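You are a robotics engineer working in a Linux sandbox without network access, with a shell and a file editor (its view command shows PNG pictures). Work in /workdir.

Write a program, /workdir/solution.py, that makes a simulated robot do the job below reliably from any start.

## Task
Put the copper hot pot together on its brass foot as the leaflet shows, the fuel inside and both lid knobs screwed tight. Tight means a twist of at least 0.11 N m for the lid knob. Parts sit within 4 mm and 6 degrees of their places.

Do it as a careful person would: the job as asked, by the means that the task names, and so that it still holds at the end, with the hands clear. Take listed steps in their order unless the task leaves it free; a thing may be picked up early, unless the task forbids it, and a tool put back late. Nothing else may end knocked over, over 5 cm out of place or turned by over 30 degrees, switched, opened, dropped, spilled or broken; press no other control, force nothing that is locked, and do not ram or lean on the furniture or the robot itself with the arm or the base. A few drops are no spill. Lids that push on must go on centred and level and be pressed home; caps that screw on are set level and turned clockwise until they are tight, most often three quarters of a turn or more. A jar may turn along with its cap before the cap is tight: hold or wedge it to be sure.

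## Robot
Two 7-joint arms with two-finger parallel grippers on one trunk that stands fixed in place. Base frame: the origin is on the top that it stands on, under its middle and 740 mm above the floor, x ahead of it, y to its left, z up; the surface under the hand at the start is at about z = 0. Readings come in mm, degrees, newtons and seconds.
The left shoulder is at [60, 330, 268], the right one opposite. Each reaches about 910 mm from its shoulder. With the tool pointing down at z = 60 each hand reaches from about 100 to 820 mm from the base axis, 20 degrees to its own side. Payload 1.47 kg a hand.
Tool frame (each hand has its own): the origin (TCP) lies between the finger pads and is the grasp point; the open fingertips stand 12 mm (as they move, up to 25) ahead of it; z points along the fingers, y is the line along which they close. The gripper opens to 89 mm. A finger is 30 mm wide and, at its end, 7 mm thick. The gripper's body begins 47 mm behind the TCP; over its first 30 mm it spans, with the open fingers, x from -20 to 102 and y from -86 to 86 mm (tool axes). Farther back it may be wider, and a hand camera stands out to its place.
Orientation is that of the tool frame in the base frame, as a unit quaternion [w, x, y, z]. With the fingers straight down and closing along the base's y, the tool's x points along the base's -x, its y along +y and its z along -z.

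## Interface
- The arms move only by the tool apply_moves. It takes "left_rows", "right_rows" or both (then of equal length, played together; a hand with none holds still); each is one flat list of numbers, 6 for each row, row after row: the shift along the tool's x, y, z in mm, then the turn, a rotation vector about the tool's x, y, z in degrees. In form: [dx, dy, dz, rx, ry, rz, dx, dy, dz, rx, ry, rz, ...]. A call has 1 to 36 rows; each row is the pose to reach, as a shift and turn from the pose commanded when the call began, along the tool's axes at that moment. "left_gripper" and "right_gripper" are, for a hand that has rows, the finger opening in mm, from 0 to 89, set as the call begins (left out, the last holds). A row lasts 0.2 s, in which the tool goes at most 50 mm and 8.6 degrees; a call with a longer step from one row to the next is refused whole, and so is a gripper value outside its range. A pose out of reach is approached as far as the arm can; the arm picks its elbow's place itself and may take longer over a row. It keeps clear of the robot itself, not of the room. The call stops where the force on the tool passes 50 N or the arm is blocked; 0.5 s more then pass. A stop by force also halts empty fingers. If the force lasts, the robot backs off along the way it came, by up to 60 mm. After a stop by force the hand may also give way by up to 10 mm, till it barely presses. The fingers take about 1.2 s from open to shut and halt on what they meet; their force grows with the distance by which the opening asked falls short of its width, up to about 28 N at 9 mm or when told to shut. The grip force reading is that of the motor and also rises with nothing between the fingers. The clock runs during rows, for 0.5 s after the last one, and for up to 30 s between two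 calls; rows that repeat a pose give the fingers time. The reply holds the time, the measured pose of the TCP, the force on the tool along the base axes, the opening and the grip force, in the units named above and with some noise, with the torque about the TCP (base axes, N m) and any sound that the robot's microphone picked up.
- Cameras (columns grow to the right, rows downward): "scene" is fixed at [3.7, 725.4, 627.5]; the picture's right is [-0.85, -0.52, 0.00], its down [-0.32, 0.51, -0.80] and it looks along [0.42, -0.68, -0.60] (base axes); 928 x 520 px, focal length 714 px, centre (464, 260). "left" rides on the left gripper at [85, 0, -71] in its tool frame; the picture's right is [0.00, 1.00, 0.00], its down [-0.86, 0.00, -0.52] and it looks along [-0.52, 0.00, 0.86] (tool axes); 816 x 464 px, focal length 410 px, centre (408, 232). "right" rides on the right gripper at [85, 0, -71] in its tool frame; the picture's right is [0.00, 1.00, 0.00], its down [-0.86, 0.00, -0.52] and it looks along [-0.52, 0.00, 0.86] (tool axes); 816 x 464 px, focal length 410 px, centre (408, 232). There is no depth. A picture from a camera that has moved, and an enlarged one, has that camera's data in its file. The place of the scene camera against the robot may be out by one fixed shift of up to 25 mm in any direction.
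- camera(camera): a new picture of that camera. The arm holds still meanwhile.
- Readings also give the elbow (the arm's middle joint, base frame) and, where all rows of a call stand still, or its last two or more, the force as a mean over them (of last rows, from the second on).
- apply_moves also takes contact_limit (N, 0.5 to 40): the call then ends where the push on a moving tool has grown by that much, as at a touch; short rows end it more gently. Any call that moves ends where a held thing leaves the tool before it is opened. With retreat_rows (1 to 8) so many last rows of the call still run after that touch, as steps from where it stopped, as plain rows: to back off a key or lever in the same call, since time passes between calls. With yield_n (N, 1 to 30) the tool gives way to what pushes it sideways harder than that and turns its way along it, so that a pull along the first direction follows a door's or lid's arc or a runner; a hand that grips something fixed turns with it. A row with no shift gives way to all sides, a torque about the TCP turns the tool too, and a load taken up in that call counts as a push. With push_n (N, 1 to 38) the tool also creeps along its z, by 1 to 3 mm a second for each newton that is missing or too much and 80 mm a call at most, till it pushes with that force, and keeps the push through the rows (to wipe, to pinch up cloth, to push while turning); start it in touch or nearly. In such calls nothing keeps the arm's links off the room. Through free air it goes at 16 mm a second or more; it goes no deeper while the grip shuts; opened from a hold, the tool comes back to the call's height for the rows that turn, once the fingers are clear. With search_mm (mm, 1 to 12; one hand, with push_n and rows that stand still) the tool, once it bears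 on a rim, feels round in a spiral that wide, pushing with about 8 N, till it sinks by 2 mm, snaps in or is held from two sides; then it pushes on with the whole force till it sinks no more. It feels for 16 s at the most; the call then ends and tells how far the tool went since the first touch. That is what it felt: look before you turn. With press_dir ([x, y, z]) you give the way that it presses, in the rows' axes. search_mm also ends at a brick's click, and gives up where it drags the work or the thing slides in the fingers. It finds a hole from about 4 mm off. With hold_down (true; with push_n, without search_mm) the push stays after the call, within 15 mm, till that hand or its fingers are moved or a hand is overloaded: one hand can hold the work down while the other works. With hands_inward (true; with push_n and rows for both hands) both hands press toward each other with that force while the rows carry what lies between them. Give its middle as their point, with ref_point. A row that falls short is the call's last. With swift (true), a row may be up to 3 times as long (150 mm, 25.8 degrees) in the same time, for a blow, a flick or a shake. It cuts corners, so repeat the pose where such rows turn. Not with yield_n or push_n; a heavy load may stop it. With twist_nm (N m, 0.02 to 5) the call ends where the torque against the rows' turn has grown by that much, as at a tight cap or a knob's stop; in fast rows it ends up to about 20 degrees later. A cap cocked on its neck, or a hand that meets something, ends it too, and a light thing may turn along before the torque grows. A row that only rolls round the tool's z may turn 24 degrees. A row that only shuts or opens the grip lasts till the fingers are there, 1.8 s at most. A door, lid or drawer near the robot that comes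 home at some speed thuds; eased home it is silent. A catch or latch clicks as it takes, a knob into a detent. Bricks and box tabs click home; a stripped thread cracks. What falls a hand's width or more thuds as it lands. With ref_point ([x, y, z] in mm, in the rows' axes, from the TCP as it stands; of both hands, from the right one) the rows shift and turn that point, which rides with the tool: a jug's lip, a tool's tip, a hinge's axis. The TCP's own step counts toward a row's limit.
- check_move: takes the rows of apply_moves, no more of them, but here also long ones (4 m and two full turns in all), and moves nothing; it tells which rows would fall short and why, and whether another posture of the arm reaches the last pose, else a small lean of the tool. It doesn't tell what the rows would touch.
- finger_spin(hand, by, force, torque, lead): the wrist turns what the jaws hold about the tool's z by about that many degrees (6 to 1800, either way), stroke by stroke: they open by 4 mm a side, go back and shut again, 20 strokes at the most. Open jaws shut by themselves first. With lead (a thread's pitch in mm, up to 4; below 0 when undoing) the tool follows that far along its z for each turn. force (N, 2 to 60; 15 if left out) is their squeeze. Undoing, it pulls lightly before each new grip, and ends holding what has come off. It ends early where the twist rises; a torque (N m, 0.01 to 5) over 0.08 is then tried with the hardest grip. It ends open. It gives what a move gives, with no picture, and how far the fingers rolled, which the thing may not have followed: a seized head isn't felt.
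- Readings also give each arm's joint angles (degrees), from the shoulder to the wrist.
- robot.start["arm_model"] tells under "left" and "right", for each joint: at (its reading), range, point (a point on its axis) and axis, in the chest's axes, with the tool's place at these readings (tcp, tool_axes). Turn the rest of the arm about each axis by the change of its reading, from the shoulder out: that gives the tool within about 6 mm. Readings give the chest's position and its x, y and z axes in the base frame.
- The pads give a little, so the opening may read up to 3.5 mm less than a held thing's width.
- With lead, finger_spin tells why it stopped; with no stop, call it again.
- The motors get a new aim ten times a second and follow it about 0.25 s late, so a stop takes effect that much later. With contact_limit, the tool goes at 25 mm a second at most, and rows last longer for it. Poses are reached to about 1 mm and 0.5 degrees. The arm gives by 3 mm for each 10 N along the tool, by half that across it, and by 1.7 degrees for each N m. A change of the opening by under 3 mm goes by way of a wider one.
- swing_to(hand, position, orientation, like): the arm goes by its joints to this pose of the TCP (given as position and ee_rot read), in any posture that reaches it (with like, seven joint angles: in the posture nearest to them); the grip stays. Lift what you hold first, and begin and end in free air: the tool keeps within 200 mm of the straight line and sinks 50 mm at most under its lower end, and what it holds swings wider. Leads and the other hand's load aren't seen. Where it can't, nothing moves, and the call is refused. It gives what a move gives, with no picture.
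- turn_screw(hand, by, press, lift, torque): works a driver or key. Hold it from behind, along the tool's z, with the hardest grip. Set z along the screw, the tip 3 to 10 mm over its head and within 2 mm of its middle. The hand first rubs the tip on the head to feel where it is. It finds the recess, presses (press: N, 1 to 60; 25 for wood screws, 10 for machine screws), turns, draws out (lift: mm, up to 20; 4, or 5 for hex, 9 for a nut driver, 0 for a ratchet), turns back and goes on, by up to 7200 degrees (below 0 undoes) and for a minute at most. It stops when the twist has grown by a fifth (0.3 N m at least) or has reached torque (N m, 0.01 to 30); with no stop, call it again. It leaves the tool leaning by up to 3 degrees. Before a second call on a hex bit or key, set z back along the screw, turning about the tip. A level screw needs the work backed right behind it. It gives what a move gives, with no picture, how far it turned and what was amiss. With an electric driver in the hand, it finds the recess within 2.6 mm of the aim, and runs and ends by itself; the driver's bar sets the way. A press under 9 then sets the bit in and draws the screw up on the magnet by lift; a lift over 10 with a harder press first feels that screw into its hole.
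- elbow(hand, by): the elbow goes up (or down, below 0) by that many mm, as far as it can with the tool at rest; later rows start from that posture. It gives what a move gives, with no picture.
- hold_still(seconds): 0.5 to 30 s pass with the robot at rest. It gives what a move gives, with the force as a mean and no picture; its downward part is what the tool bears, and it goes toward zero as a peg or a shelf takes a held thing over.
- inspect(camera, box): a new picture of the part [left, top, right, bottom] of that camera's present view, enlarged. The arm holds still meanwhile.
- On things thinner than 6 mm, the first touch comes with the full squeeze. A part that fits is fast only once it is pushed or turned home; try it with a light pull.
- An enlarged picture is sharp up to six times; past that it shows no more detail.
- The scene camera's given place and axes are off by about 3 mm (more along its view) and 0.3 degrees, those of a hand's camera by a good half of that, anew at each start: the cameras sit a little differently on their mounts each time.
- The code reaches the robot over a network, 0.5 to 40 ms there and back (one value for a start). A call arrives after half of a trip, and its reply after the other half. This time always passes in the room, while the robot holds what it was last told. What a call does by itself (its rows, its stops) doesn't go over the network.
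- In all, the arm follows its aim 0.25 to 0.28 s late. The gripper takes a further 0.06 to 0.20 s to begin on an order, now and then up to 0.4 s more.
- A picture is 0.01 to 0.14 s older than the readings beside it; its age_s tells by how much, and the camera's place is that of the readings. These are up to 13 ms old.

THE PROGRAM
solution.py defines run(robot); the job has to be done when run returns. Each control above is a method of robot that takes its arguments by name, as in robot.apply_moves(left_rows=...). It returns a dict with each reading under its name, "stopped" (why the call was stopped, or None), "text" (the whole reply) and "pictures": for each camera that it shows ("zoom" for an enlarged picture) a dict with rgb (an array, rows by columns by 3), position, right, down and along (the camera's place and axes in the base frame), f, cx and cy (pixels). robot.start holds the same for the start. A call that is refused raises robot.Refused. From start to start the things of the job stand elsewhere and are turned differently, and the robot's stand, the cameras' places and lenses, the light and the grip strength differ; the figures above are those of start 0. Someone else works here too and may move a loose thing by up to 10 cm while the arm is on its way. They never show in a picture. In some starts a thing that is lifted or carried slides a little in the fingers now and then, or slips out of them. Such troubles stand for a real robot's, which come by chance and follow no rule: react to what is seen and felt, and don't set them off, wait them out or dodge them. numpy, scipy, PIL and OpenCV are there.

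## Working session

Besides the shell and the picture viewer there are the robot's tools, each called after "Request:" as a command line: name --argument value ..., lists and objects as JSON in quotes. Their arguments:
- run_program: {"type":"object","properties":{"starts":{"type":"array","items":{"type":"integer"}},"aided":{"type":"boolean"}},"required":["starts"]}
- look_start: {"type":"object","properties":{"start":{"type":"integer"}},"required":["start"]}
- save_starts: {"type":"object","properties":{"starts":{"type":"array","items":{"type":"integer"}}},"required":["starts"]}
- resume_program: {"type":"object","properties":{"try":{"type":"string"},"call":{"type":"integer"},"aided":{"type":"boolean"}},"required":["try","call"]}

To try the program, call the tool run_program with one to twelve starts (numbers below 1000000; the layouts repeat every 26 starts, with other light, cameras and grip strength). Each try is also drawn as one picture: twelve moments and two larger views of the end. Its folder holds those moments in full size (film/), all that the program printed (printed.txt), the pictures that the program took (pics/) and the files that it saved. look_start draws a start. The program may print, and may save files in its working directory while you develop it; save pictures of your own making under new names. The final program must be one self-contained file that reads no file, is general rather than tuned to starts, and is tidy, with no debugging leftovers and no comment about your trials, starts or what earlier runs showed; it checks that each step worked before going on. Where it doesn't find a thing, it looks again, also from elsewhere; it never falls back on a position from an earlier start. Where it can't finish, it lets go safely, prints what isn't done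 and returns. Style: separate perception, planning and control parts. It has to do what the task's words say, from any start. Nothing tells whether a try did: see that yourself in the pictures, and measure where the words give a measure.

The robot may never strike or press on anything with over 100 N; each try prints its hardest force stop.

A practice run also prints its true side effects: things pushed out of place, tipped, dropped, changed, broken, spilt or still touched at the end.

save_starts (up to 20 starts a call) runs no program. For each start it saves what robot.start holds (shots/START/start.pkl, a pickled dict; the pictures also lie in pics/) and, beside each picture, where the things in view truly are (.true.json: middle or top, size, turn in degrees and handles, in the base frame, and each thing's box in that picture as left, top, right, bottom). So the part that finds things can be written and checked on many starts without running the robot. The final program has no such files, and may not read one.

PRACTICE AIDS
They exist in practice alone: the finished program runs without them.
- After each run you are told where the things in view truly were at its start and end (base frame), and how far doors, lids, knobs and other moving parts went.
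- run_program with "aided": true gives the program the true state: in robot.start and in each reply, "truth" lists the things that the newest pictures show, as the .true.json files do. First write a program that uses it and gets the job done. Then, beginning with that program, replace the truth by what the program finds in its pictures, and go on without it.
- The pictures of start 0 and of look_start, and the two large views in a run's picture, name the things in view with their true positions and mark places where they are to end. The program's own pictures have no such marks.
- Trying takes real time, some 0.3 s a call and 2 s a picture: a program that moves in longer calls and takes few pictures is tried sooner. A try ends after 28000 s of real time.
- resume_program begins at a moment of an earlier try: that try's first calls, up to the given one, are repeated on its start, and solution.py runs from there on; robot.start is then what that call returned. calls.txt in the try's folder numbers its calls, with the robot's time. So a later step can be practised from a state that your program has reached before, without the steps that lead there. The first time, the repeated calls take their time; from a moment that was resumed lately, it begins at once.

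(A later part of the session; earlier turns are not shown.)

```bash
cd /workdir && cat src/70_job.py
```

```text
# ======================================================================================
# Control: the job
# ======================================================================================

TIGHT = 0.17                # the twist that a knob is given; 0.11 is asked
ENTRY = 8.0                 # how far a knob goes over its stud before the thread takes
THREAD = 900.0              # a knob runs freely for at least this many degrees
ATTEMPTS = 14               # at one step


class Assembly(Worker):
    def __init__(self, robot):
        super().__init__(robot)
        self.disturbed = False      # whether the pot may have been knocked since it was last checked

    # ---- fetching a part -------------------------------------------------------------

    def plan(self, step, body, yaw_known):
        if step.shape is KNOB:
            return self.first_in_reach(body, self.planner.knob_transfers(body))
        wanted_yaw = None
        if yaw_known:
            wanted_yaw = self.scene.part(BOWL).pose.yaw if step.shape is LID else self.planner.best_stud_line()
        return self.first_in_reach(body, self.planner.transfers(step, body, wanted_yaw))

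    def locate(self, step):
        """The part to fit next: one that has gone astray, else the one farthest from the pot."""
        shape, foot = step.shape, self.scene.part(FOOT).pose.p
        if self.lost is not None and level_distance(self.lost, self.scene.seat(step, self.lost).p) < 25:
            self.lost = Body(shape, self.scene.seat(step, self.lost)).middle
        known = [body for body in self.scene.loose if body.shape is shape]
        known.sort(key=lambda body: (body.on_its_feet, -level_distance(body.pose.p, foot)))
        if known and not known[0].on_its_feet:
            self.lose(known[0])
        return known[0] if known and self.lost is None else self.search(shape)

    def is_in_place(self, step, body):
        """Whether a part that was found on the pot can stay where it is."""
        if step.shape is KNOB:
            return self.scene.is_on_stud(body)
        return self.scene.is_seated(step, body) and self.sits(step, body)

    def fetch(self, step):
        """The step's part and how to take it; without a transfer if it is on its seat already."""
        doubted = None          # where it last seemed to stand, but did not
        for _ in range(8):
            body = self.locate(step)
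            if body.on_its_feet and (doubted is None or level_distance(body.pose.p, doubted) > 8):
                if self.disturbed:
                    self.audit()
                transfer, planned_for = self.plan(step, body, False), body.pose.p
                arm = transfer.arm if transfer else self.planner.best_arm(body.pose.p)
                self.calibrate(arm)
                if not self.examine(arm, body, transfer and transfer.yaw):
                    print(f"The {step.shape.name} is not where it was.")
                    doubted = body.pose.p
                    self.lose(body)
                    continue
                if step.shape in RODS or level_distance(planned_for, body.pose.p) > 12:
                    transfer = self.plan(step, body, step.shape in RODS)
                if transfer:
                    self.calibrate(transfer.arm)
                    return body, transfer
            elif self.is_in_place(step, body):
                return body, None
            self.rescue(body)
            doubted = None
        raise Setback(f"the {step.shape.name} cannot be taken")

    # ---- seating a part --------------------------------------------------------------

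    def remeasure(self, view, body, load):
        """Correct the place of a part of the pot, if enough of it is in sight."""
        others = [load.body, *self.scene.near(body)]
        fit = fit_standing(view, body.shape, body.pose, others, search=3, slack=(2, 2, 0, 0, 0, 0))
        if fit.points >= 40 and fit.support >= SEEN:
            body.pose = fit.pose
        elif fit.points >= 100 and fit.support < 0.3:
            raise Setback(f"the {body.shape.name} is not where it was")

    def seat(self, step, yaw):
        """Lower the part in the hand onto its base till it bears there."""
        load, base = self.load, self.scene.part(step.base)
        arm = load.arm
        top = max(body.top for body in self.scene.built)
        target = upright(self.scene.target(step), yaw)
        above = (top + 18 - target.p[2]) * UP
        self.travel(arm, load.tool_for(target.shifted(above)))
        for _ in range(3):
            view = arm.look_at(Body(load.shape, load.body.pose.shifted(-10 * UP)), 25)
            self.measure_load(load, view)
            self.remeasure(view, base, load)
            target = upright(self.scene.target(step), yaw)
            goal = load.tool_for(target)
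            arm.line(goal.shifted(above))
            if step.shape is TABLET:        # the fingers do not fit into the cup
                fingertips = goal(hand_points(GRIPS[TABLET].width))[:, 2].min()
                arm.lower(goal.shifted(max(top + 1.5 - fingertips, 0) * UP))
                home = load.body.pose.p[2] < top - 2
            else:
                arm.lower(goal.shifted(-3.5 * UP))
                home = abs(load.body.pose.p[2] - target.p[2]) < 2.2
            load.check()
            if home:
                return
            print(f"The {step.shape.name} stopped {load.body.pose.p[2] - target.p[2]:.1f} mm over its seat.")
            arm.line(goal.shifted(above), step=10)
        raise Setback(f"the {step.shape.name} does not go home")

    def sits(self, step, body):
        """Look at a part on the pot; True if it sits as it should."""
        arm = self.planner.best_arm(body.pose.p)
        self.calibrate(arm)
        arm = self.go_near(arm, body, tool_yaw(arm.aim))
        view, near = arm.look_at(body, 25), self.scene.near(body)
        seat = upright(self.scene.seat(step, body.pose.p).p, body.pose.yaw)
        fit = fit_standing(view, body.shape, seat, near, search=6, slack=(5, 5, 1.5, 2, 2, 0))
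        if fit.support < SEEN or not self.scene.is_seated(step, Body(body.shape, fit.pose)):
            return False
        level = upright([*fit.pose.p[:2], seat.p[2]], body.pose.yaw)
        body.pose = fit_standing(view, body.shape, level, near, search=1.5, slack=(2, 2, 0, 0, 0, 0)).pose
        if step.shape in RODS:
            self.measure_yaw(arm, body, view)
        return step.shape is not LID or abs(wrap(body.pose.yaw - self.scene.part(BOWL).pose.yaw, 180)) < 3

    def centre_tablet(self, step, tablet):
        """Slide a tablet that has dropped to one side of its cup to the middle, under the fingertips."""
        for _ in range(2):
            shift = (self.scene.seats(step)[0].p - tablet.pose.p) * (1, 1, 0)
            if np.linalg.norm(shift) < 2.8:
                return
            arm = self.planner.best_arm(tablet.pose.p)
            touch = Pose(tablet.pose.p + (TABLET.height + fingertip_reach(0)) * UP, tool_down(tool_yaw(arm.aim)))
            self.travel(arm, touch.shifted(20 * UP))
            arm.set_fingers(0)
            if arm.lower(touch.shifted(-3 * UP), gentle=8):
                arm.follow(line_path(arm.aim, arm.aim.shifted(shift), 0.7), push_n=3)
            arm.rise(25)
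            if not self.sits(step, tablet):
                raise Setback("the fuel tablet does not sit right")

    def audit(self):
        """Measure the pot again after a mishap, and take off what has left its seat."""
        built = self.scene.built
        foot, arm = built[0], self.planner.best_arm(built[0].pose.p)
        self.calibrate(arm)
        poses = [viewpoint(foot.pose.p + 40 * heading(yaw), 250 + built[-1].top, yaw) for yaw in YAWS]
        arm = self.go_to_view(arm, poses)
        view = arm.look(foot.pose.p, 170)
        for search in (8, 30, 110):
            fit = fit_standing(view, FOOT, foot.pose, self.scene.near(foot), search, slack=(5, 5, 0, 0, 0, 0))
            if fit.support >= SEEN and fit.points >= 40:
                shift = fit.pose.p - foot.pose.p
                for body in built if np.linalg.norm(shift) > 1.5 else ():
                    body.pose = body.pose.shifted(shift)
                break
        else:
            if len(built) == 1:
                built.clear()
                raise Setback("the brass foot is not where it was")
        if built[-1].shape is KNOB:
            self.knob_is_home(arm, built[-1])
        elif len(built) > 1 and not self.sits(STEPS[len(built) - 2], built[-1]):
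            self.scene.loose.append(built.pop())
            raise Setback(f"the {self.scene.loose[-1].shape.name} has left its seat")
        self.disturbed = False

    # ---- the knobs -------------------------------------------------------------------

    def start_knob(self, step, transfer, yaw):
        """Push the knob in the hand over its stud, down to where the thread begins."""
        load, lid = self.load, self.scene.part(LID)
        arm = load.arm

        def over_stud(height):
            stud = self.scene.seat(step, transfer.target).p
            return load.tool_for(upright(stud + (STUD_TIP - step.seat + height) * UP, yaw))

        def depth():
            return lid.pose.p[2] + STUD_TIP - load.body.pose.p[2]

        self.travel(arm, over_stud(13))
        self.remeasure(arm.look(), lid, load)
        for _ in range(4):
            view = arm.look(load.body.pose.p, 32)
            self.measure_load(load, view)
            stud = fit_yaw(view, lid, STUD, [load.body], search=4)
            if stud.support >= 0.5:
                lid.pose = stud.pose
            if load.body.pose.tilt > 8:
                raise Setback("the knob sits askew in the fingers")
            arm.settle(over_stud(2), load.held.p, 0.4)
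            arm.follow([arm.aim] * 12, push_n=6)
            if depth() < ENTRY - 1.5 and load.is_held:
                arm.follow([arm.aim] * 6, push_n=6)
            if depth() < 3 and load.is_held:
                arm.follow([arm.aim] * 5, push_n=6, search_mm=2)
            load.check()
            if depth() >= 3 or not self.lifts_off(load, over_stud(13)):
                load.held = load.held.shifted((ENTRY - depth()) * UP)
                return
            print("The knob has missed its stud.")
        raise Setback("the knob does not go over its stud")

    def lifts_off(self, load, goal):
        """Lift the knob off its stud; if the lid comes up with it, put both down again and return False."""
        arm, lid, down = load.arm, self.scene.part(LID), load.arm.aim
        arm.line(goal, step=5)
        others = [load.body, *self.scene.near(lid)]
        fit = fit_standing(arm.look(), LID, lid.pose, others, search=3, slack=(2, 2, 0, 0, 0, 0))
        if fit.support >= SEEN:
            lid.pose = fit.pose
        else:
            arm.lower(down)
        return fit.support >= SEEN

    def screw_knob(self, load, transfer):
        """Turn the knob clockwise, stroke by stroke, till it is tight; False if it only spins."""
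        arm, place = load.arm, load.body.pose.p
        first, sweep = transfer.final_yaw, transfer.stroke

        def turning(by, step):
            count = int(np.ceil(abs(by) / step))
            return [arm.aim.turned(turn(-by * share * UP), place) for share in np.arange(1, count + 1) / count]

        def left_to_turn():
            return wrap(tool_yaw(arm.tool) - first + sweep)

        turned = 0.0
        while turned < 2 * THREAD:
            stopped = arm.follow(turning(sweep, 7.5 if turned + sweep < THREAD else 3), push_n=2, twist_nm=0.07)
            while stopped not in (None, FELL_SHORT) and load.is_held and left_to_turn() > -3:
                twist = arm.twist()
                if twist >= TIGHT:
                    print(f"The knob is tight at {twist:.2f} N m.")
                    arm.follow(turning(-3.3, 1))        # ease off, as the twist has pushed the lid off centre
                    return True
                stopped = arm.follow(turning(np.clip((TIGHT + 0.02 - twist) / 0.015, 2, 5), 2.5)) or stopped
            turned += max(sweep - left_to_turn(), 20)
            arm.set_fingers(GRIPS[KNOB].width + 8)
            regrip = grasp_pose(KNOB, upright(place - 1.5 * UP), first)
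            arm.move(line_path(arm.aim, regrip, turn_step=16), swift=True)
            arm.set_fingers(0)
            load.check()
        return False

    def measure_top(self, view):
        """Find how the lid, the chimney and the bowl's handles have moved as a knob was tightened."""
        lid, chimney, bowl = (self.scene.part(shape) for shape in (LID, CHIMNEY, BOWL))
        for body in (lid, chimney):
            fit = fit_standing(view, body.shape, body.pose, self.scene.near(body), search=6, slack=(5, 5, 0, 0, 0, 0))
            if fit.support >= SEEN:
                body.pose = fit.pose
        bowl.pose = upright([*(lid.pose.p + chimney.pose.p)[:2] / 2, bowl.pose.p[2]], bowl.pose.yaw)
        handles = fit_yaw(view, bowl, HANDLE, self.scene.near(bowl), search=10)
        if handles.support >= 0.38 and handles.points >= 20:
            bowl.pose = handles.pose

    def knob_is_home(self, arm, knob):
        """Look at a knob that was screwed on; True if it is down on the lid."""
        lid = self.scene.part(LID)
        arm = self.go_near(arm, knob, azimuth(knob.pose.p - lid.pose.p))
        view = arm.look_at(knob, 25)
        self.measure_top(arm.look())
        fit = fit_standing(view, KNOB, knob.pose, self.scene.near(knob), search=8, slack=(5, 5, 1.5, 2, 2, 0))
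        if fit.support < SEEN:
            return False
        lid.pose = upright(lid.pose.p, lid.pose.yaw + wrap(azimuth(fit.pose.p - lid.pose.p) - lid.pose.yaw, 180))
        for other in self.scene.knobs():
            other.pose = self.scene.seat(KNOB_STEP, other.pose.p)
        knob.pose = upright(fit.pose.p)
        return self.scene.is_seated(KNOB_STEP, Body(KNOB, fit.pose))

    def fit_knob(self, step, knob, transfer):
        if transfer:
            yaw = knob.pose.yaw + transfer.final_yaw - transfer.yaw
            self.pick(knob, transfer)
            self.start_knob(step, transfer, yaw)
            load, self.load = self.load, None       # from here on it stays on its stud
            knob = load.body
            self.scene.loose.append(knob)
        else:
            seat = self.scene.seat(step, knob.middle)
            knob.pose = upright([*knob.middle[:2], seat.p[2] + 1])
            transfer = self.first_in_reach(knob, cheapest_first(
                stroke for arm in self.arms for stroke in self.planner.strokes(arm, seat)))
            if not transfer:
                raise Setback("the knob on its stud is out of reach")
            self.calibrate(transfer.arm)
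            load = self.grip(knob, transfer)
        if not self.screw_knob(load, transfer):
            if self.lifts_off(load, load.arm.aim.shifted(20 * UP)):
                self.load = load
                self.forget(knob)
            raise Setback("the knob does not come tight")
        self.let_go(load)
        if not self.knob_is_home(load.arm, knob):
            raise Setback("the knob is not down on the lid")
        return knob

    def straighten(self, body, play):
        """Tightening pushes the bowl and the lid about: take the chimney or the lid and set it in the middle."""
        foot, knobs = self.scene.part(FOOT).pose.p, self.scene.knobs()
        for _ in range(3):
            twist = wrap(self.scene.part(BOWL).pose.yaw - body.pose.yaw, 180) if body.shape is LID else 0.0
            if level_distance(body.pose.p, foot) < play and abs(twist) < 2.5:
                return
            transfer = self.first_in_reach(body, self.planner.grips_on_pot(body))
            if not transfer:
                break
            arm = transfer.arm
            self.calibrate(arm)
            load = self.grip(body, transfer)
            centred = upright([*foot[:2], body.pose.p[2]], body.pose.yaw + twist)
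            arm.move(line_path(arm.aim, load.tool_for(centred), 1.0, 1.0))
            self.let_go(load)
            for moved in (*knobs, body) if body.shape is LID else (body,):
                moved.pose = centred @ body.pose.inverse() @ moved.pose
            self.knob_is_home(arm, min(knobs, key=lambda knob: level_distance(knob.pose.p, arm.tool(CAMERA_MOUNT.p))))
        print(f"The {body.shape.name} stays {level_distance(body.pose.p, foot):.1f} mm off the foot's axis.")

    # ---- the steps -------------------------------------------------------------------

    def find_foot(self):
        feet = [body for body in self.scene.loose if body.shape is FOOT]
        foot = feet[0] if feet else self.search(FOOT)
        arm = self.planner.best_arm(foot.pose.p, *[body.pose.p for body in self.scene.loose if body.shape is CUP])
        self.calibrate(arm)
        found = self.examine(arm, foot)
        self.forget(foot)
        if not found:
            raise Setback("the brass foot is not where it was")
        foot.pose = upright([*foot.pose.p[:2], 0])
        self.scene.built.append(foot)

    def fit(self, step):
        body, transfer = self.fetch(step)
        if step.shape is KNOB:
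            body = self.fit_knob(step, body, transfer)
        elif transfer:
            yaw = body.pose.yaw + transfer.final_yaw - transfer.yaw
            self.pick(body, transfer)
            self.seat(step, yaw)
            body = self.release()
            if not self.sits(step, body):
                raise Setback(f"the {step.shape.name} does not sit right")
        if step.shape is TABLET:
            self.centre_tablet(step, body)
        self.forget(body)
        self.scene.built.append(body)
        print(f"The {step.shape.name} is fitted.")

    def carry_on(self):
        """Go on from wherever the job stands."""
        built = self.scene.built
        if not self.scene.others():
            self.take_stock()
            for arm in self.arms[::-1]:
                self.calibrate(arm)
        if not built:
            self.find_foot()
        while len(built) <= len(STEPS):
            step = STEPS[len(built) - 1]
            if step.shape is DAMPER:
                self.straighten(self.scene.part(CHIMNEY), 2.6)
                self.straighten(self.scene.part(LID), 2.3)
            self.fit(step)
            self.planner.unrest = 0.0

    def build(self):
        """Work till the pot is together; a setback is passed on once a step has used up its attempts."""
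        used, setback = Counter(), None
        while True:
            try:
                if setback:
                    self.free_hands()
                if isinstance(setback, OutOfReach):
                    self.use(None)
                return self.carry_on()
            except Setback as trouble:
                setback, stage = trouble, len(self.scene.built)
                used[stage] += setback.attempts
                if used[stage] >= ATTEMPTS:
                    raise
                print(f"Setback: {setback}.")
                self.planner.unrest = min(0.1 * (used[stage] - 1), 0.8)
                self.disturbed = stage > 0

    def withdraw(self):
        """Put down whatever is still held and take both hands away."""
        for _ in range(3):
            try:
                self.free_hands()
                self.use(None)
                return
            except Setback as setback:
                print(f"Setback: {setback}.")


def run(robot):
    job = Assembly(robot)
    try:
        job.build()
        outcome = "The hot pot is together."
    except Exception as reason:
        left = ", ".join(step.shape.name for step in STEPS[max(len(job.scene.built) - 1, 0):])
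        outcome = f"Not done: {left}. Given up because {reason}."
    job.withdraw()
    print(outcome)
```

```bash
cd /workdir && cat src/10_parts.py && sed -n 1,140p src/40_plan.py
```

```text
# ======================================================================================
# The parts and the hand
# ======================================================================================

FAR_OFF = 60.0              # distances from a part are told apart up to this
DULL, BRASSY = (0.16, 0.12, 0.3), (0.18, 0.2, 0.4)


@dataclass(frozen=True, eq=False)
class Shape:
    """A solid of revolution, with (radius, height) pairs measured from its underside."""
    name: str
    profile: tuple          # closed outline of its section
    rims: tuple             # the circles that show as crisp edges
    patch: tuple            # a circle that shows its colour
    tint: tuple             # that colour against the mat's: log green/red, green/blue, brightness
    sheen: tuple = DULL     # how far that colour strays with what the part mirrors

    @cached_property
    def radius(self):
        return max(r for r, _ in self.profile)

    @cached_property
    def height(self):
        return max(z for _, z in self.profile)

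    @cached_property
    def size(self):
        """From its middle to its farthest point."""
        return max(np.hypot(r, z - self.height / 2) for r, z in self.profile)

    @cached_property
    def distances(self):
        """Signed distance from the section, in quarter millimetres of radius and of height + FAR_OFF."""
        solid = np.zeros((int(4 * (self.height + 2 * FAR_OFF)), int(4 * (self.radius + FAR_OFF))), np.uint8)
        cv2.fillPoly(solid, [np.rint(4 * np.add(self.profile, (0, FAR_OFF))).astype(np.int32)], 1)
        return (cv2.distanceTransform(1 - solid, cv2.DIST_L2, 5) - cv2.distanceTransform(solid, cv2.DIST_L2, 5)) / 4

    @cached_property
    def skin(self):
        """Points on the circles through the corners of its profile."""
        return np.concatenate([circle(r, z, 24) for r, z in self.profile])

    @cached_property
    def faces(self):
        """Points on the middles of its faces, as many as their areas call for."""
        corners = np.array(self.profile, float)
        sides = np.roll(corners, -1, 0) - corners
        return np.concatenate([circle(r, z, int(150 * r * length / self.size ** 2) + 1)
                               for (r, z), length in zip(corners + sides / 2, np.linalg.norm(sides, axis=1))])

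    @cached_property
    def reversible(self):
        return set(self.profile) == {(r, self.height - z) for r, z in self.profile}


FOOT = Shape(
    "brass foot",
    ((0, 0), (73, 0), (73, 14), (70, 14), (67.2, 6), (42, 6), (42, 11), (39, 14), (30, 14),
     (27.3, 11), (27.3, 6), (0, 6)),
    ((73, 14), (70, 14), (39, 14), (30, 14), (27.3, 11)),
    (58, 6), (-0.28, 0.17, -0.05), BRASSY)
CUP = Shape(
    "fuel cup",
    ((0, 0), (25, 0), (26, 1), (26, 22), (24, 22), (24, 3), (0, 3)),
    ((26, 22), (24, 22)),
    (19, 18), (-0.11, -0.27, -0.33))
TABLET = Shape(
    "fuel tablet",
    ((0, 0), (19.4, 0), (19.4, 17.4), (0, 17.4)),
    ((19.4, 17.4), (19.4, 0.6)),
    (12, 15), (-0.94, -0.31, 0.36))
STAND = Shape(
    "vented stand",
    ((43.2, 0), (45, 0), (45, 58), (43.2, 58)),
    ((45, 58), (43.2, 58)),
    (44, 50), (-0.33, -0.11, -0.33))
BOWL = Shape(
    "copper bowl",
    ((28, 0), (41, 0), (42, 6), (52, 6), (68, 14), (77, 28), (80, 42), (80, 56.2), (77.5, 56.2),
     (77.5, 42), (74, 28), (66, 17), (50, 12), (30, 14), (24.4, 62.3), (20.6, 62.3),
     (20.6, 71), (18.7, 75), (17.2, 75), (17.2, 60.5)),
    ((80, 56.2), (77.5, 56.2), (24.4, 62.3), (18.7, 75), (17.2, 75)),
    (62, 48), (-0.17, -0.21, -0.08))
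CHIMNEY = Shape(
    "copper chimney",
    ((22.4, 0), (24.4, 0), (20, 70), (17.9, 70)),
    ((20, 70), (17.9, 70), (24.4, 0)),
    (18, 45), (-0.41, -0.15, -0.39))
LID = Shape(
    "ring lid",
    ((73, 0), (75, 0), (76, 6), (81, 6), (81, 9), (29.5, 19), (29.5, 31.3), (26.4, 31.3),
     (26.4, 16), (73, 6)),
    ((81, 9), (29.5, 31.3), (26.4, 31.3), (26.5, 16)),
    (62, 12), (-0.5, -0.02, -0.07))
KNOB = Shape(
    "lid knob",
    ((0, 11), (2.7, 11), (2.7, 0), (7.5, 0), (7.5, 7), (12.5, 11), (12.5, 21), (9, 25), (0, 25)),
    ((12.5, 21), (9, 25), (12.5, 11), (7.5, 0)),
    (6, 17), (-0.07, -0.33, -0.56))
DAMPER = Shape(
    "brass damper",
    ((0, 0), (13, 0), (16.5, 4), (16.5, 8), (23, 8), (23, 11), (5, 15), (5, 20), (8, 20),
     (8, 30), (6, 32), (0, 32)),
    ((23, 11), (23, 8), (8, 30), (6, 32), (8, 20)),
    (15, 11), (-0.3, 0.11, -0.22), BRASSY)
ARM_BASE = Shape("arm base", ((0, 0), (65, 0), (65, 200), (0, 200)), (), (), ())


@dataclass(frozen=True)
class Rod:
    """A fitting that a part has twice, on its +x and -x sides: points along its middle line."""
    points: np.ndarray
    radius: float


STUD_CIRCLE, STUD_TIP = 65.0, 19.5
STUD = Rod(STUD_CIRCLE * heading(0) + np.linspace(11, STUD_TIP - 0.5, 12)[:, None] * UP, 2.5)
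HANDLE = Rod(np.array([82.6, 0, 36.5]) + 13 * heading(np.linspace(115, 425, 24))[:, [2, 0, 1]], 1.7)
RODS = {LID: STUD, BOWL: HANDLE}

MAT_CHROMA = (0.4, 0.09)    # log green/red and green/blue of the mat, before a camera's colour cast

CAMERA_MOUNT = Pose([85, 0, -71], turn([0, -31.15, 0]) @ turn([0, 0, 90]))     # as drawn, in the tool frame
MAX_OPENING = 89.0


def fingertip_reach(opening):
    """How far the fingertips stand ahead of the TCP; the linkage carries them on an arc."""
    return float(np.interp(opening, (0, 25, 40, 50, 60, 75, 89), (24.4, 25.1, 24.3, 23, 21.1, 17.2, 12.3)))


def finger_boxes(opening):
    """Low and high corners of boxes that enclose the two fingers, in the tool frame."""
    tip, inner = fingertip_reach(opening), opening / 2
    boxes = []
    for thickness, back, front in ((8, 60, -1), (15, 60, 15), (30, 80, 38)):
        for side in (1, -1):
            near, far = sorted((side * (inner - 0.3), side * (inner + thickness)))
            boxes.append(((-16.5, near, tip - back), (16.5, far, tip - front)))
    return np.array(boxes)


@dataclass(eq=False)
class Body:
    """A part at a pose."""
    shape: Shape
    pose: Pose

    @property
    def middle(self):
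        return self.pose(self.shape.height / 2 * UP)

    @property
    def half_width(self):
        tilt = np.radians(self.pose.tilt)
        return float(np.hypot(self.shape.radius, self.shape.height / 2 * np.sin(tilt)))

    @property
    def bottom(self):
        return float(self.pose(self.shape.skin)[:, 2].min())

    @property
    def top(self):
        return float(self.pose(self.shape.skin)[:, 2].max())

    @property
    def crown(self):
        """A ring of points just over it."""
        return self.middle * (1, 1, 0) + circle(self.shape.radius, self.top + 1, 6)

    @property
    def on_its_feet(self):
        """Whether it stands upright on the table."""
        return self.pose.tilt < 4 and self.pose.p[2] < 3

    def distance(self, points):
        local = self.pose.inverse()(points)
        cells = np.stack([local[..., 2] + FAR_OFF, np.hypot(local[..., 0], local[..., 1])], -1) * 4
        cells = np.clip(cells, 0, np.array(self.shape.distances.shape) - 1).astype(int)
        return self.shape.distances[cells[..., 0], cells[..., 1]]

    def overlaps(self, other):
        return level_distance(self.middle, other.middle) < 0.7 * (self.shape.radius + other.shape.radius)


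def clearance(points, bodies):
    """Each point's distance from the table or the nearest body."""
    return np.min([points[..., 2], *(body.distance(points) for body in bodies)], 0)


# ======================================================================================
# Planning: the steps, the free room, grasps and paths
# ======================================================================================

@dataclass(frozen=True)
class Step:
    shape: Shape
    base: Shape             # the part that carries it
    seat: float             # height of its underside over that part's


KNOB_STEP = Step(KNOB, LID, 9.5)
STEPS = (
    Step(CUP, FOOT, 6), Step(TABLET, CUP, 3), Step(STAND, FOOT, 6), Step(BOWL, STAND, 50),
    Step(CHIMNEY, BOWL, 62.3), Step(LID, BOWL, 50.2), KNOB_STEP, KNOB_STEP, Step(DAMPER, CHIMNEY, 62))


@dataclass(frozen=True)
class Grip:
    """How an upright part is taken to the pot."""
    width: float            # of the part where the fingers close on it
    tips: float             # height of the fingertips on the part
    floor: float = 2.0      # the lowest that the corner of a leaning finger may go
    lean: float = 20.0      # the most that the hand may lean
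    offset: float = 0.0     # of the hand from the part's axis, along the closing line

    @property
    def open(self):
        return self.width + 16


GRIPS = {
    CUP: Grip(52, 12, floor=10.5), TABLET: Grip(39, 10.5), STAND: Grip(5, 42, offset=43),
    BOWL: Grip(41, 63.5, floor=63, lean=10), CHIMNEY: Grip(42.5, 52), LID: Grip(59, 20, floor=19.5, lean=10),
    KNOB: Grip(25, 10, lean=0), DAMPER: Grip(16, 17, floor=14.5)}


@dataclass(frozen=True)
class Hold:
    """How a part in any pose can be taken: the fingers close on this point of its section."""
    width: float
    radius: float
    height: float
    endwise: bool = False   # they close along its axis, not across it


HOLDS = {
    CUP: (Hold(52, 0, 14), Hold(7.3, 22.4, 16), Hold(22, 20, 11, endwise=True)),
    TABLET: (Hold(39, 0, 9), Hold(17.4, 10, 8.7, endwise=True)),
    STAND: (Hold(5, 43, 48), Hold(5, 43, 10), Hold(58, 42, 29, endwise=True)),
    BOWL: (Hold(44, 0, 73), Hold(4, 78, 50)),
    CHIMNEY: (Hold(44.4, 0, 35), Hold(42, 0, 58), Hold(47.5, 0, 12), Hold(70, 19, 35, endwise=True)),
    LID: (Hold(59, 0, 27), Hold(9, 72, 5.5, endwise=True)),
    KNOB: (Hold(25, 0, 15), Hold(25, 3, 12.5, endwise=True)),
    DAMPER: (Hold(16, 0, 25), Hold(46, 0, 9.5))}

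YAWS = np.arange(-180.0, 180.0, 15.0)
CLEARANCE = 16.0                            # of the hand and its load over what they pass
PALM_ROOM = 16.0                            # of the palm and the camera beside a part
APPROACH = 90.0                             # the last, straight part of the way to a fallen part
TRUNK_ZONE = 260.0                          # nearer than this, the trunk is in the way of a leaning hand
SHOULDER_BULGE = 37.0                       # how far a shoulder stands out over its column
WRIST_BACK, WRIST_INWARD = 247.0, 76.0      # from the TCP to the wrist's middle
LEANS = grid(np.arange(-50, 40, 5), (0, -35, 35))       # leans and rolls that the hand can take at the table


def tool_yaw(pose):
    return azimuth(pose.R[:, 1]) + 90


@lru_cache
def hand_points(opening, dense=False):
    """Points on the fingers, the palm, the camera and the wrist, in the tool frame."""
    tip, inner = fingertip_reach(opening), opening / 2
    backs = (0, 5, 10, 15, 22, 30, 38, tip + 47) if dense else (0, 15, 38, tip + 47)
    outside = [(inner + np.interp(back, (0, 15, 38, tip + 47), (8, 15, 30, 42)), tip - back) for back in backs]
    inside = [(inner, tip - back) for back in (backs if dense else (0,))]
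    across = span(15.5, 7.75 if dense else 15.5)
    fingers = [(x, side * y, z) for x in across for side in (1, -1) for y, z in inside + outside]
    palm = grid((-38, 0, 38), (-50, -17, 17, 50), (-77, -95, -113, -131) if dense else [-77])
    camera = grid((55, 80, 106), (-20, 20), [-55])
    return np.concatenate([fingers, palm, camera, circle(50, -150, 8), circle(60, 40 - WRIST_BACK, 8)])


def envelope(shape):
    """Points under a part and round its top."""
    levels = ((0.3, 0), (0.7, 0), (1.05, 0), (1.05, shape.height))
    return np.concatenate([circle(share * shape.radius, height, 12) for share, height in levels])


class Room:
    """How high things may stand at each place: unknown ones as high as no picture saw past them."""
    CELL, CEILING, MARGIN = 8.0, 280.0, 8.0

    def __init__(self):
        axes = [np.arange(low, high, self.CELL) for low, high in zip(TABLE_LOW, TABLE_HIGH)]
        self.cells = grid(*axes, [0]).reshape(len(axes[0]), len(axes[1]), 3)
        self.unseen = np.full(self.cells.shape[:2], self.CEILING)
        self.heights = self.unseen
        self.far_edge = TABLE_HIGH[0]       # of the mat; a wall may stand behind it

    def carve(self, view, bodies):
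        """A sight line that ends on the mat or on a known body has run through free air."""
        clear = np.maximum(cv2.medianBlur(view.mat, 5), view.silhouettes(bodies, 12))
        for height in np.arange(0, self.CEILING, 20):
            free = sample(clear, view.project(self.cells + height * UP)) > 0.99
            self.unseen[free] = np.minimum(self.unseen[free], height)
        self.heights = cv2.dilate(self.unseen, np.ones((3, 3)))
        self.far_edge = self.cells[self.heights == 0][:, 0].max(initial=560)

    def depths(self, points, bodies):
        """How far each point lies under the top of what stands at its place."""
        index = np.round((points[:, :2] - TABLE_LOW) / self.CELL).astype(int)
        tops = self.heights[tuple(np.clip(index, 0, np.array(self.heights.shape) - 1).T)]
        for body in bodies:
            over = level_distance(points, body.middle) < body.half_width + self.MARGIN
            if over.any():
                tops = np.maximum(tops, over * body.top)
        return tops - points[:, 2]

    def risk(self, points, bodies):
        """0 for points in free air, about 1 where several of them would hit something."""
        beyond = points[:, 0].max() - self.far_edge
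        return float(np.clip(self.depths(points, bodies), 0, 15).sum()) / 60 + ramp(beyond, -50, -25)

    def free_places(self, shape, bodies):
        """Places on the mat that can take the part, and the room that is left round it at each."""
        free = np.array([self.depths(self.cells.reshape(-1, 3), bodies) <= 0], np.uint8).reshape(self.heights.shape)
        room = cv2.distanceTransform(np.pad(free, 1), cv2.DIST_L2, 5)[1:-1, 1:-1] * self.CELL - shape.size
        fits = room > min(25, room.max() - 8)
        return self.cells[fits], room[fits]


class Scene:
    """What stands where."""

    def __init__(self):
        self.room = Room()
        self.loose = []         # parts that are still to be fitted, where they were last seen
        self.built = []         # the pot so far, from the foot up
```

```bash
cd /workdir && cat dev/log.py dev/cut.py dev/knobsonly.py dev/drop.py dev/lv.py; ls dev runs | head -120; cat build.sh
```

```text
# ---- dev logging ----
import pickle,sys,traceback,time as _time,builtins
np.set_printoptions(precision=1,suppress=True,linewidth=200)
LOG=[]; TR=open('trace.txt','w'); RD={}
def tr(*a):
    builtins.print(f"[{RD.get('r',{}).get('time',0):6.1f}]",*a,file=TR,flush=True)
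def print(*a):
    tr('PRINT',*a)
    if a[0].startswith(('The hot','Not done','Traceback')): builtins.print(f"[{RD.get('r',{}).get('time',0):.0f}]",*a)
def caller(n=3): return '<'.join(f.name for f in traceback.extract_stack()[::-1][2:2+n])
_look=Arm.look
def look(self,*a,**k):
    v=_look(self,*a,**k); v.id=len(LOG)
    LOG.append((f"{v.id} {caller()}",cv2.imencode('.jpg',v.rgb,[1,97,cv2.IMWRITE_JPEG_SAMPLING_FACTOR,cv2.IMWRITE_JPEG_SAMPLING_FACTOR_444])[1],v.focal,v.centre,v.camera.p,v.camera.R,v.tool.p,v.tool.R,v.opening)); tr('look',LOG[-1][0]); return v
Arm.look=look
_call=Arm.call
def call(self,control,**k):
    RD['r']=self.readings
    r=_call(self,control,**k)
    if control=='apply_moves':
        o={a:b for a,b in k.items() if 'rows' not in a}
        tr('  mv',self.name[0],len(k[self.name+'_rows'])//6,o,'->',self.tool.p,f"yaw {tool_yaw(self.tool):.0f} J7 {self.wrist:.0f} w {self.opening}",'F',self.reading('ft_force'),'Tz',self.reading('wrist_torque')[2],r['stopped'] or '',r.get('sound') or '','SHORT' if 'out of reach' in r['text'] else '',caller(4),'J',np.array(self.reading('joint angles')).astype(int))
    if control=='check_move' and 'fall short' in r['text']: tr('  check',self.name[0],r['text'].split('(')[-1][:90])
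    return r
Arm.call=call
FITS=[]
def wrapfit(name):
    f=globals()[name]
    def g(view,what,*a,**k):
        t=_time.process_time(); r=f(view,what,*a,**k); sh=getattr(what,'shape',what)
        guess=what.pose if isinstance(what,Body) else a[0]
        FITS.append((name,getattr(view,'id',-1),sh.name,guess.p,guess.R,r.pose.p,r.pose.R,r.support))
        tr(' ',name,getattr(view,'id',-1),sh.name,'guess',guess.p,'->',r.pose.p,f"yaw {r.pose.yaw:.1f} tilt {r.pose.tilt:.1f} sup {r.support:.2f} n {r.points} cpu {_time.process_time()-t:.1f}"); return r
    globals()[name]=g
for n in ('fit_standing','fit_held','fit_yaw'): wrapfit(n)
_plan=Worker.first_in_reach
def first_in_reach(self,body,options):
    r=_plan(self,body,options)
    tr('plan',body.shape.name,body.pose.p,r and (r.arm.name,f"cost {r.cost:.2f} best {options[0].cost:.2f} yaw {r.yaw:.0f} lean {r.lean} final {r.final_yaw:.0f} stroke {r.stroke}",r.target),len(options)); return r
Worker.first_in_reach=first_in_reach
FALLEN=[]; _ff=fit_fallen
def fit_fallen(views,shape,place,reach,others):
    t=_time.process_time(); r=_ff(views,shape,place,reach,others); b=Body(shape,r.pose)
    truth=[(x['centre'],x.get('tilt')) for x in RD['r'].get('truth') or [] if x['name']==shape.name]
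    FALLEN.append(([v.id for v in views],shape.name,place,reach,[(o.shape.name,o.pose.p,o.pose.R) for o in others],truth,r.pose.p,r.pose.R,r.support))
    tr('FALLEN',len(FALLEN)-1,[v.id for v in views],shape.name,'at',place,f'reach {reach:.0f} ->',b.middle,f"tilt {b.pose.tilt:.0f} sup {r.support:.2f} cpu {_time.process_time()-t:.0f}",'truth',truth); return r
_rescues=Planner.rescues
def rescues(self,body):
    t=_time.process_time(); r=_rescues(self,body)
    tr('RESCUES',len(r),[(o.arm.name[0],f"{o.cost:.1f} w{o.width} lean {np.degrees(np.arccos(-o.grasp.R[2,2])):.0f} rest {righting(body.pose.axis@o.grasp.R)[1]:.1f}") for o in r[:2]],f"cpu {_time.process_time()-t:.0f}"); return r
Planner.rescues=rescues
_sits=Assembly.sits
def sits(self,step,body):
    r=_sits(self,step,body); tr('SITS',body.shape.name,r,body.pose.p-self.scene.built[0].pose.p,f"yaw {body.pose.yaw:.1f}"); return r
Assembly.sits=sits
_kh=Assembly.knob_is_home
def knob_is_home(self,arm,knob):
    r=_kh(self,arm,knob); lid=self.scene.part(LID); tr('KNOB',r,'lid',lid.pose.p-self.scene.built[0].pose.p,f"twist {wrap(lid.pose.yaw-self.scene.part(BOWL).pose.yaw,180):.1f} r {level_distance(knob.pose.p,lid.pose.p):.1f} z {knob.pose.p[2]-lid.pose.p[2]:.1f}"); return r
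Assembly.knob_is_home=knob_is_home
_tw=Arm.twist
def twist(self):
    r=_tw(self); tr(f'TWIST {r:.3f}'); return r
Arm.twist=twist
_run=run
def run(robot):
    try: _run(robot)
    except Exception: print(traceback.format_exc())
    finally: pickle.dump((LOG,FITS),open('log.pkl','wb')); pickle.dump(FALLEN,open('fallen.pkl','wb'))


class Cut(BaseException): pass
_call2=Arm.call
def call2(self,control,**k):
    if self.readings.get('time',0)>CUT: raise Cut()
    return _call2(self,control,**k)
Arm.call=call2
CUT=900
_run2=run
def run(robot):
    try: _run2(robot)
    except Cut: builtins.print('cut')

DROP_P={CUP:0,TABLET:0,STAND:0,BOWL:0,CHIMNEY:0,LID:0,KNOB:1,DAMPER:1}
CUT=1200
_ff0=Assembly.find_foot
def find_foot(self):
    print('calibrated',[a.calibrated for a in self.arms]); return _ff0(self)
Assembly.find_foot=find_foot


# ---- dev: deliberate drops, to practise the recovery ----
DROP_P=globals().get('DROP_P',{CUP:.4,TABLET:.4,STAND:.5,BOWL:.5,CHIMNEY:.6,LID:.5,KNOB:.5,DAMPER:.7})
_travel=Worker.travel; DROPPED=set(); RNG=[]
def travel(self,arm,goal):
    if not RNG: RNG.append(np.random.default_rng(int(abs(np.array(arm.robot.start['pictures']['left']['rgb'],float).sum()))))
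    key=len(self.scene.built)
    if self.load and key not in DROPPED and caller(1) in('seat','start_knob') or self.load and key not in DROPPED and sys._getframe(1).f_code.co_name in('seat','start_knob'):
        DROPPED.add(key)
        if RNG[0].random()<DROP_P[self.load.shape]:
            path=next(low_routes(arm.shoulder,arm.aim,goal,arm.wrist,self.scene.room,self.load.points,self.scene.others()))
            first=next(i for i,p in enumerate(path) if level_distance(p.p,goal.p)<self.load.shape.radius+60)
            k=int(RNG[0].integers(max(first-1,1),max(len(path)+1,2))); start=arm.aim.p
            arm.move(path[:k]); tr('DROP',self.load.shape.name,'at',self.load.body.pose.p,f'{level_distance(arm.aim.p,goal.p):.0f} from goal')
            arm.follow([arm.aim]+path[k:k+6],self.load.width+12); arm.set_fingers(0); arm.passed=(start+arm.tool.p)/2
            raise Setback('dropped on purpose')
    return _travel(self,arm,goal)
Worker.travel=travel
import sys,pickle,glob; sys.path.insert(0,'/workdir')
from solution import *
np.set_printoptions(precision=1,suppress=True,linewidth=200)
def log(run):
    LOG,FITS=pickle.load(open(f'/workdir/runs/{run}/log.pkl','rb'))
    def view(i):
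        e=LOG[i]; v=View(dict(rgb=cv2.imdecode(e[1],1),f=e[2],cx=e[3][0],cy=e[3][1]),Pose(),Pose(e[6],e[7]),e[8]); v.camera=Pose(e[4],e[5]); v.who=e[0]; return v
    return view,len(LOG),FITS
def sheet(ims,cols,scale=.5,path='/workdir/v/a.png'):
    ims=[cv2.resize(i,None,fx=scale,fy=scale,interpolation=cv2.INTER_AREA) for i in ims]; ims+= [0*ims[0]]*(-len(ims)%cols)
    cv2.imwrite(path,np.vstack([np.hstack(ims[i:i+cols]) for i in range(0,len(ims),cols)]))
def fake(run,layout):
    class Rb: pass
    rb=Rb(); rb.start=pickle.load(open(f'/workdir/shots/{layout}/start.pkl','rb'))
    job=Assembly(rb); view,n,F=log(run)
    job.survey=lambda *a:[view(i) for i in range(8) if "survey" in view(i).who]
    job.take_stock(); return job,view
dev:
beside.py
caught.py
cc4.pkl
cut.py
depth.py
drop.py
ed.py
env.py
f1.py
f2.py
f3.py
f4.py
g1.py
g2.py
g3.py
g4.py
g5.py
geo.py
knobsonly.py
lint.py
log.py
lv.py
m4.npy
off1.py
offs.py
p3039.py
plift.py
probe.py
probe2.py
res.py
s1.py
s2.py
s3.py
s4.py
s5.py
s6.py
s7.py
show.py
stock.py
t1.py
t2.py
t3.py
t4.py
v.py
x1.py
x2.py
x3.py
x4.py
x5.py
x6.py
x7.py
x8.py
xlib.py
y1.py
y2.py
y3.py
y4.py
y5.py
y6.py
z1.py
z2.py
z3.py
z4.py
z5.py

runs:
004_start4
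005_start4
006_start4
007_start4
008_start4
009_start4
010_start4
011_start4
012_start4
013_start1
013_start10
013_start14
013_start15
013_start18
013_start2
013_start20
013_start22
013_start25
013_start3
013_start5
013_start8
014_start0
014_start1
014_start5
015_start0
015_start1
015_start5
016_start0
016_start10
016_start11
016_start12
016_start15
016_start2
016_start20
016_start4
016_start6
016_start7
016_start8
016_start9
017_start20
018_start2
018_start20
018_start4
018_start9
019_start4
020_start104
020_start106
020_start107
020_start108
020_start113
020_start114
020_start117
020_start119
#!/bin/sh
# ./build.sh -> final file; ./build.sh x -> with dev/x.py appended
cat src/*.py > solution.py
for f in "$@"; do cat dev/$f.py >> solution.py; done
python3 -c "compile(open('solution.py').read(),'solution.py','exec')"
```

```bash
cd /workdir && sed -n 140,200p src/40_plan.py; cat ev.sh; ./ev.sh '043_start4006' 220 | tail -60
```

```text
        self.built = []         # the pot so far, from the foot up

    def part(self, shape):
        return next(body for body in self.built if body.shape is shape)

    def others(self, body=None):
        return [other for other in self.loose + self.built if other is not body]

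    def around(self, place, body=None):
        return [other for other in self.others(body) if level_distance(other.middle, place) < 150 + other.shape.size]

    def near(self, body):
        return self.around(body.middle, body)

    def hides(self, points, eye):
        """The share of the points that is hidden from the eye."""
        return np.any([hidden_by_body(points, eye, body) for body in self.around(points.mean(0))], 0).mean()

    def knobs(self):
        return [body for body in self.built if body.shape is KNOB]

    def seats(self, step):
        """Where the step's part may go; the yaw of a knob's seat points away from the chimney."""
        base = self.part(step.base).pose
        if step.shape is KNOB:
            return [upright(base(STUD_CIRCLE * heading(side)) + step.seat * UP, base.yaw + side) for side in (0, 180)]
        return [upright(base.p + step.seat * UP, base.yaw)]

    def free_studs(self):
        return [seat for seat in self.seats(KNOB_STEP)
                if all(level_distance(seat.p, knob.pose.p) > 30 for knob in self.knobs())]

    def is_on_stud(self, knob):
        """Whether a knob may have caught the thread, so that it would drag the lid along."""
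        seat = Body(KNOB, self.seat(KNOB_STEP, knob.middle))
        return level_distance(knob.middle, seat.middle) < 7 and abs(knob.middle[2] - seat.middle[2]) < 8

    def target(self, step):
        """The seat, drawn a little toward the foot's axis so that errors do not add up."""
        seat = self.seats(step)[0].p
        inward = (self.part(FOOT).pose.p - seat) * (1, 1, 0)
        return seat + unit(inward) * min(0.6 * np.linalg.norm(inward), 0.8)

    def seat(self, step, place):
        return min(self.seats(step), key=lambda seat: level_distance(seat.p, place))

    def is_seated(self, step, body):
        """Whether the part is on its seat; the tablet need only be in its cup."""
        seat = self.seat(step, body.pose.p).p
        play, height = (6 if step.shape is TABLET else 3.3), (1 if step.shape is KNOB else 2.5)
        over = body.pose.p[2] - seat[2]
        return level_distance(body.pose.p, seat) < play and -2.8 < over < height and body.pose.tilt < 4.5


def ramp(value, easy, limit):
    return np.maximum(0.0, (value - easy) / (limit - easy)) ** 2


def strain(shoulder, places, axes):
    """0 for tool poses that the arm takes with ease, 1 about at its limits."""
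    x, y, z = (places - WRIST_BACK * axes[..., 2] - shoulder).T
#!/bin/sh
# ./ev.sh run-glob [width] : the events of runs
for r in runs/$1; do echo "== $r"; grep -h "PRINT\|FALLEN\|RESCUES\|DROP" $r/trace.txt | grep -v "is fitted\|on purpose" | sed 's/PRINT//; s/\[ */[/g; s/  */ /g; s/\.[0-9]\([] ]\)/\1/g; s/copper //; s/stopped in row/row/' | cut -c1-${2:-170}; done
== runs/043_start4006
[52] calibrated [False, True]
[159] Setback: row 10 (left hand): the held thing left the tool.
[221] Setback: the chimney is no longer under the hand.
[234] The chimney is not where it was.
[309] DROP lid knob at [279 289 154] 43 from goal
[333] Moving the lid knob to a free place; it is tilted by 0 degrees.
[333] RESCUES 120 [('l', '0 w25 lean 30 rest 0.0'), ('l', '0 w25 lean 30 rest 0.0')] cpu 0
[494] The knob is tight at 0.18 N m.
[517] DROP lid knob at [273 467. 145] 75 from goal
[547] Moving the lid knob to a free place; it is tilted by 0 degrees.
[547] RESCUES 100 [('l', '0 w25 lean 15 rest 0.0'), ('l', '0 w25 lean 30 rest 0.0')] cpu 0
[713] The knob is tight at 0.17 N m.
[736] DROP brass damper at [221 370. 205] 0 from goal
[771] FALLEN 0 [85, 86, 87, 88] brass damper at [222 370. 94] reach 112 -> [221 370 196] tilt 1 sup 0.75 cpu 37 truth [([221.0, 370.0, 196], 0)]
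[812] FALLEN 1 [89, 90, 91] brass damper at [221 370 196] reach 30 -> [222 370 135] tilt 177 sup 0.54 cpu 18 truth [([221.0, 370.0, 196], 0)]
[812] Moving the brass damper to a free place; it is tilted by 177 degrees.
[812] RESCUES 120 [('l', '4 w46 lean 27 rest 2.5'), ('l', '4 w46 lean 28 rest 2.5')] cpu 1
[870] FALLEN 2 [92, 93, 94] brass damper at [320. 533 22] reach 30 -> [295 530 21] tilt 63 sup 0.25 cpu 8 truth [([248.0, 555.0, 16], 126)]
[894] FALLEN 3 [96, 97, 98] brass damper at [250. 552 16. ] reach 30 -> [247 555 16] tilt 125 sup 0.75 cpu 9 truth [([248.0, 555.0, 16], 126)]
[894] Moving the brass damper to a free place; it is tilted by 125 degrees.
[894] RESCUES 106 [('l', '1 w46 lean 50 rest 0.9'), ('l', '1 w46 lean 35 rest 0.9')] cpu 0
[939] FALLEN 4 [99, 100, 101] brass damper at [263 555 22] reach 30 -> [266 546 16] tilt 1 sup 0.75 cpu 9 truth [([266.0, 547.0, 16], 0)]
[965] Setback: the fingers met something on the way to the brass damper.
[997] Setback: the fingers met something on the way to the brass damper.
[1020] Setback: the fingers met something on the way to the brass damper.
[1052] The brass damper stopped 25 mm over its seat.
[1055] The brass damper stopped 24 mm over its seat.
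[1059] The brass damper stopped 25 mm over its seat.
[1059] Setback: the brass damper does not go home.
[1103] The brass damper stopped -3 mm over its seat.
[1109] The brass damper stopped -3 mm over its seat.
[1114] The brass damper stopped -3 mm over its seat.
[1116] Setback: the brass damper does not go home.
[1152] The brass damper stopped -3 mm over its seat.
[1158] The brass damper stopped -2 mm over its seat.
[1164] The brass damper stopped -3 mm over its seat.
[1165] Setback: the brass damper does not go home.
```

```bash
cd /workdir && sed -n 1,324p src/20_fit.py | grep -n "^def \|^class \|    def " ; grep -n "def fit_standing" -A48 src/20_fit.py; ls runs/*/fallen.pkl | wc -l
```

```text
5:def sample(image, pixels):
13:def hidden_by_body(points, eye, body):
36:def hidden_by_boxes(points, eye, boxes):
43:def edge_directions(along_x, along_y, floor):
49:def doubled(normals):
54:class View:
57:    def __init__(self, picture, mount, tool, opening):
66:    def project(self, points):
70:    def scale(self, point):
74:    def side(self, point):
78:    def sees(self, points, bodies=()):
87:    def silhouettes(self, bodies, margin):
97:    def normals(self, points, tangents):
102:    def tones(self):
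106:    def gradient(self):
110:    def edge_floor(self):
116:    def directions(self):
120:    def tint(self):
133:    def mat(self):
137:    def nearest_edges(self, pixels, normals, reach):
152:def rim_points(shape):
162:def visible_rims(view, shape, pose, others):
169:class Fit:
176:def best_shifts(view, shape, pose, others, shifts, step, count=1):
195:class RimEdges:
198:    def __init__(self, view, shape, pose, others, reach):
208:    def gaps(self, pose):
211:    def hits(self, pose):
215:def refine(view, shape, pose, others, slack, frame=np.eye(3)):
224:    def moved(values):
239:def best_fit(fits, pose):
243:def fit_standing(view, shape, guess, others=(), search=8.0, slack=(5, 5, 1, 0, 0, 0)):
255:def fit_held(view, shape, guess, others=(), search=3.0, swing=0.0):
266:def rod_outlines(view, rod, pose, yaws, bodies):
278:def refine_yaw(view, body, rod, others, yaw):
294:def fit_yaw(view, body, rod, others=(), search=90.0):
305:def fit_mount(views, body, poses, others, mount):
311:    def unpack(values):
314:    def gaps(values):
243:def fit_standing(view, shape, guess, others=(), search=8.0, slack=(5, 5, 1, 0, 0, 0)):
244-    """Locate an upright part that stands within search of the guess."""
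245-    step = max(search / 16, 0.5)
246-    wide = grid(span(search, step), span(search, step), [0])
247-    near = grid(span(step + 0.5, 0.5), span(step + 0.5, 0.5), span(min(2 * slack[2], 3), 1.0))
248-    fits = []
249-    for _, rough in best_shifts(view, shape, guess, others, wide, step, 3):
250-        for _, close in best_shifts(view, shape, rough, others, near, 0.5):
251-            fits.append(refine(view, shape, close, others, slack))
252-    return best_fit(fits, guess)
253-
254-
255-def fit_held(view, shape, guess, others=(), search=3.0, swing=0.0):
256-    """Locate a part between the fingers, where it can slide along the pads and swing about them."""
257-    frame = view.tool.R
258-    pivot = view.tool(UP * (fingertip_reach(view.opening) - 5))
259-    shifts = grid(span(search, 0.75), span(0.75, 0.75), span(search, 0.75)) @ frame.T
260-    swung = [guess.turned(turn(frame[:, 1] * angle), pivot) for angle in span(swing, 3.0)]
261-    rough = [found for pose in swung for found in best_shifts(view, shape, pose, others, shifts, 0.75, 2)]
262-    rough.sort(key=lambda found: -found[0])
263-    return best_fit([refine(view, shape, pose, others, (3, 1, 3, 2, 4, 0), frame) for _, pose in rough[:4]], guess)
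264-
265-
266-def rod_outlines(view, rod, pose, yaws, bodies):
267-    """For each yaw of the part: pixels and normals of its two rods' outlines, and which are in sight."""
268-    turns = pose.R @ turn(np.add.outer(yaws, (0, 180)).reshape(-1, 1) * UP)
269-    middles = np.einsum("tij,pj->tpi", turns, rod.points) + pose.p
270-    tangents = unit(np.gradient(middles, axis=1))
271-    sideways = rod.radius * unit(np.cross(tangents, middles - view.camera.p))
272-    points = np.stack([middles + sideways, middles - sideways], 1).reshape(len(yaws), 2, -1, 3)
273-    tangents = np.stack([tangents, tangents], 1).reshape(points.shape)
274-    seen = view.sees(points.reshape(-1, 3), bodies).reshape(points.shape[:-1])
275-    return view.project(points), view.normals(points, tangents), seen
276-
277-
278-def refine_yaw(view, body, rod, others, yaw):
279-    """Least-squares fit of the rods' outlines to the nearest edges, from the part turned by yaw."""
280-    scale = view.scale(body.pose.p)
281-    for reach in (0.7, 0.5):
282-        pixels, normals, seen = rod_outlines(view, rod, body.pose, np.array([yaw, yaw + 0.1]), [body, *others])
283-        (here, beside), normals = pixels[:, seen[0]], normals[0, seen[0]]
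284-        if len(here) < 8:
285-            return Fit(body.pose, 0.0, len(here))
286-        edges, found = view.nearest_edges(here, normals, max(reach * scale, 1.5))
287-        gaps, rates = ((edges - here) * normals).sum(1)[found], ((beside - here) * normals).sum(1)[found] / 0.1
288-        change = least_squares(lambda v: np.r_[gaps - rates * v[0], v], [0.0], loss="soft_l1", f_scale=0.2 * scale).x[0]
289-        yaw += change
290-    hits = (abs(gaps - rates * change) < max(0.4 * scale, 1.0)).sum()
291-    return Fit(body.pose @ upright([0, 0, 0], yaw), hits / len(here), len(here))
76
```

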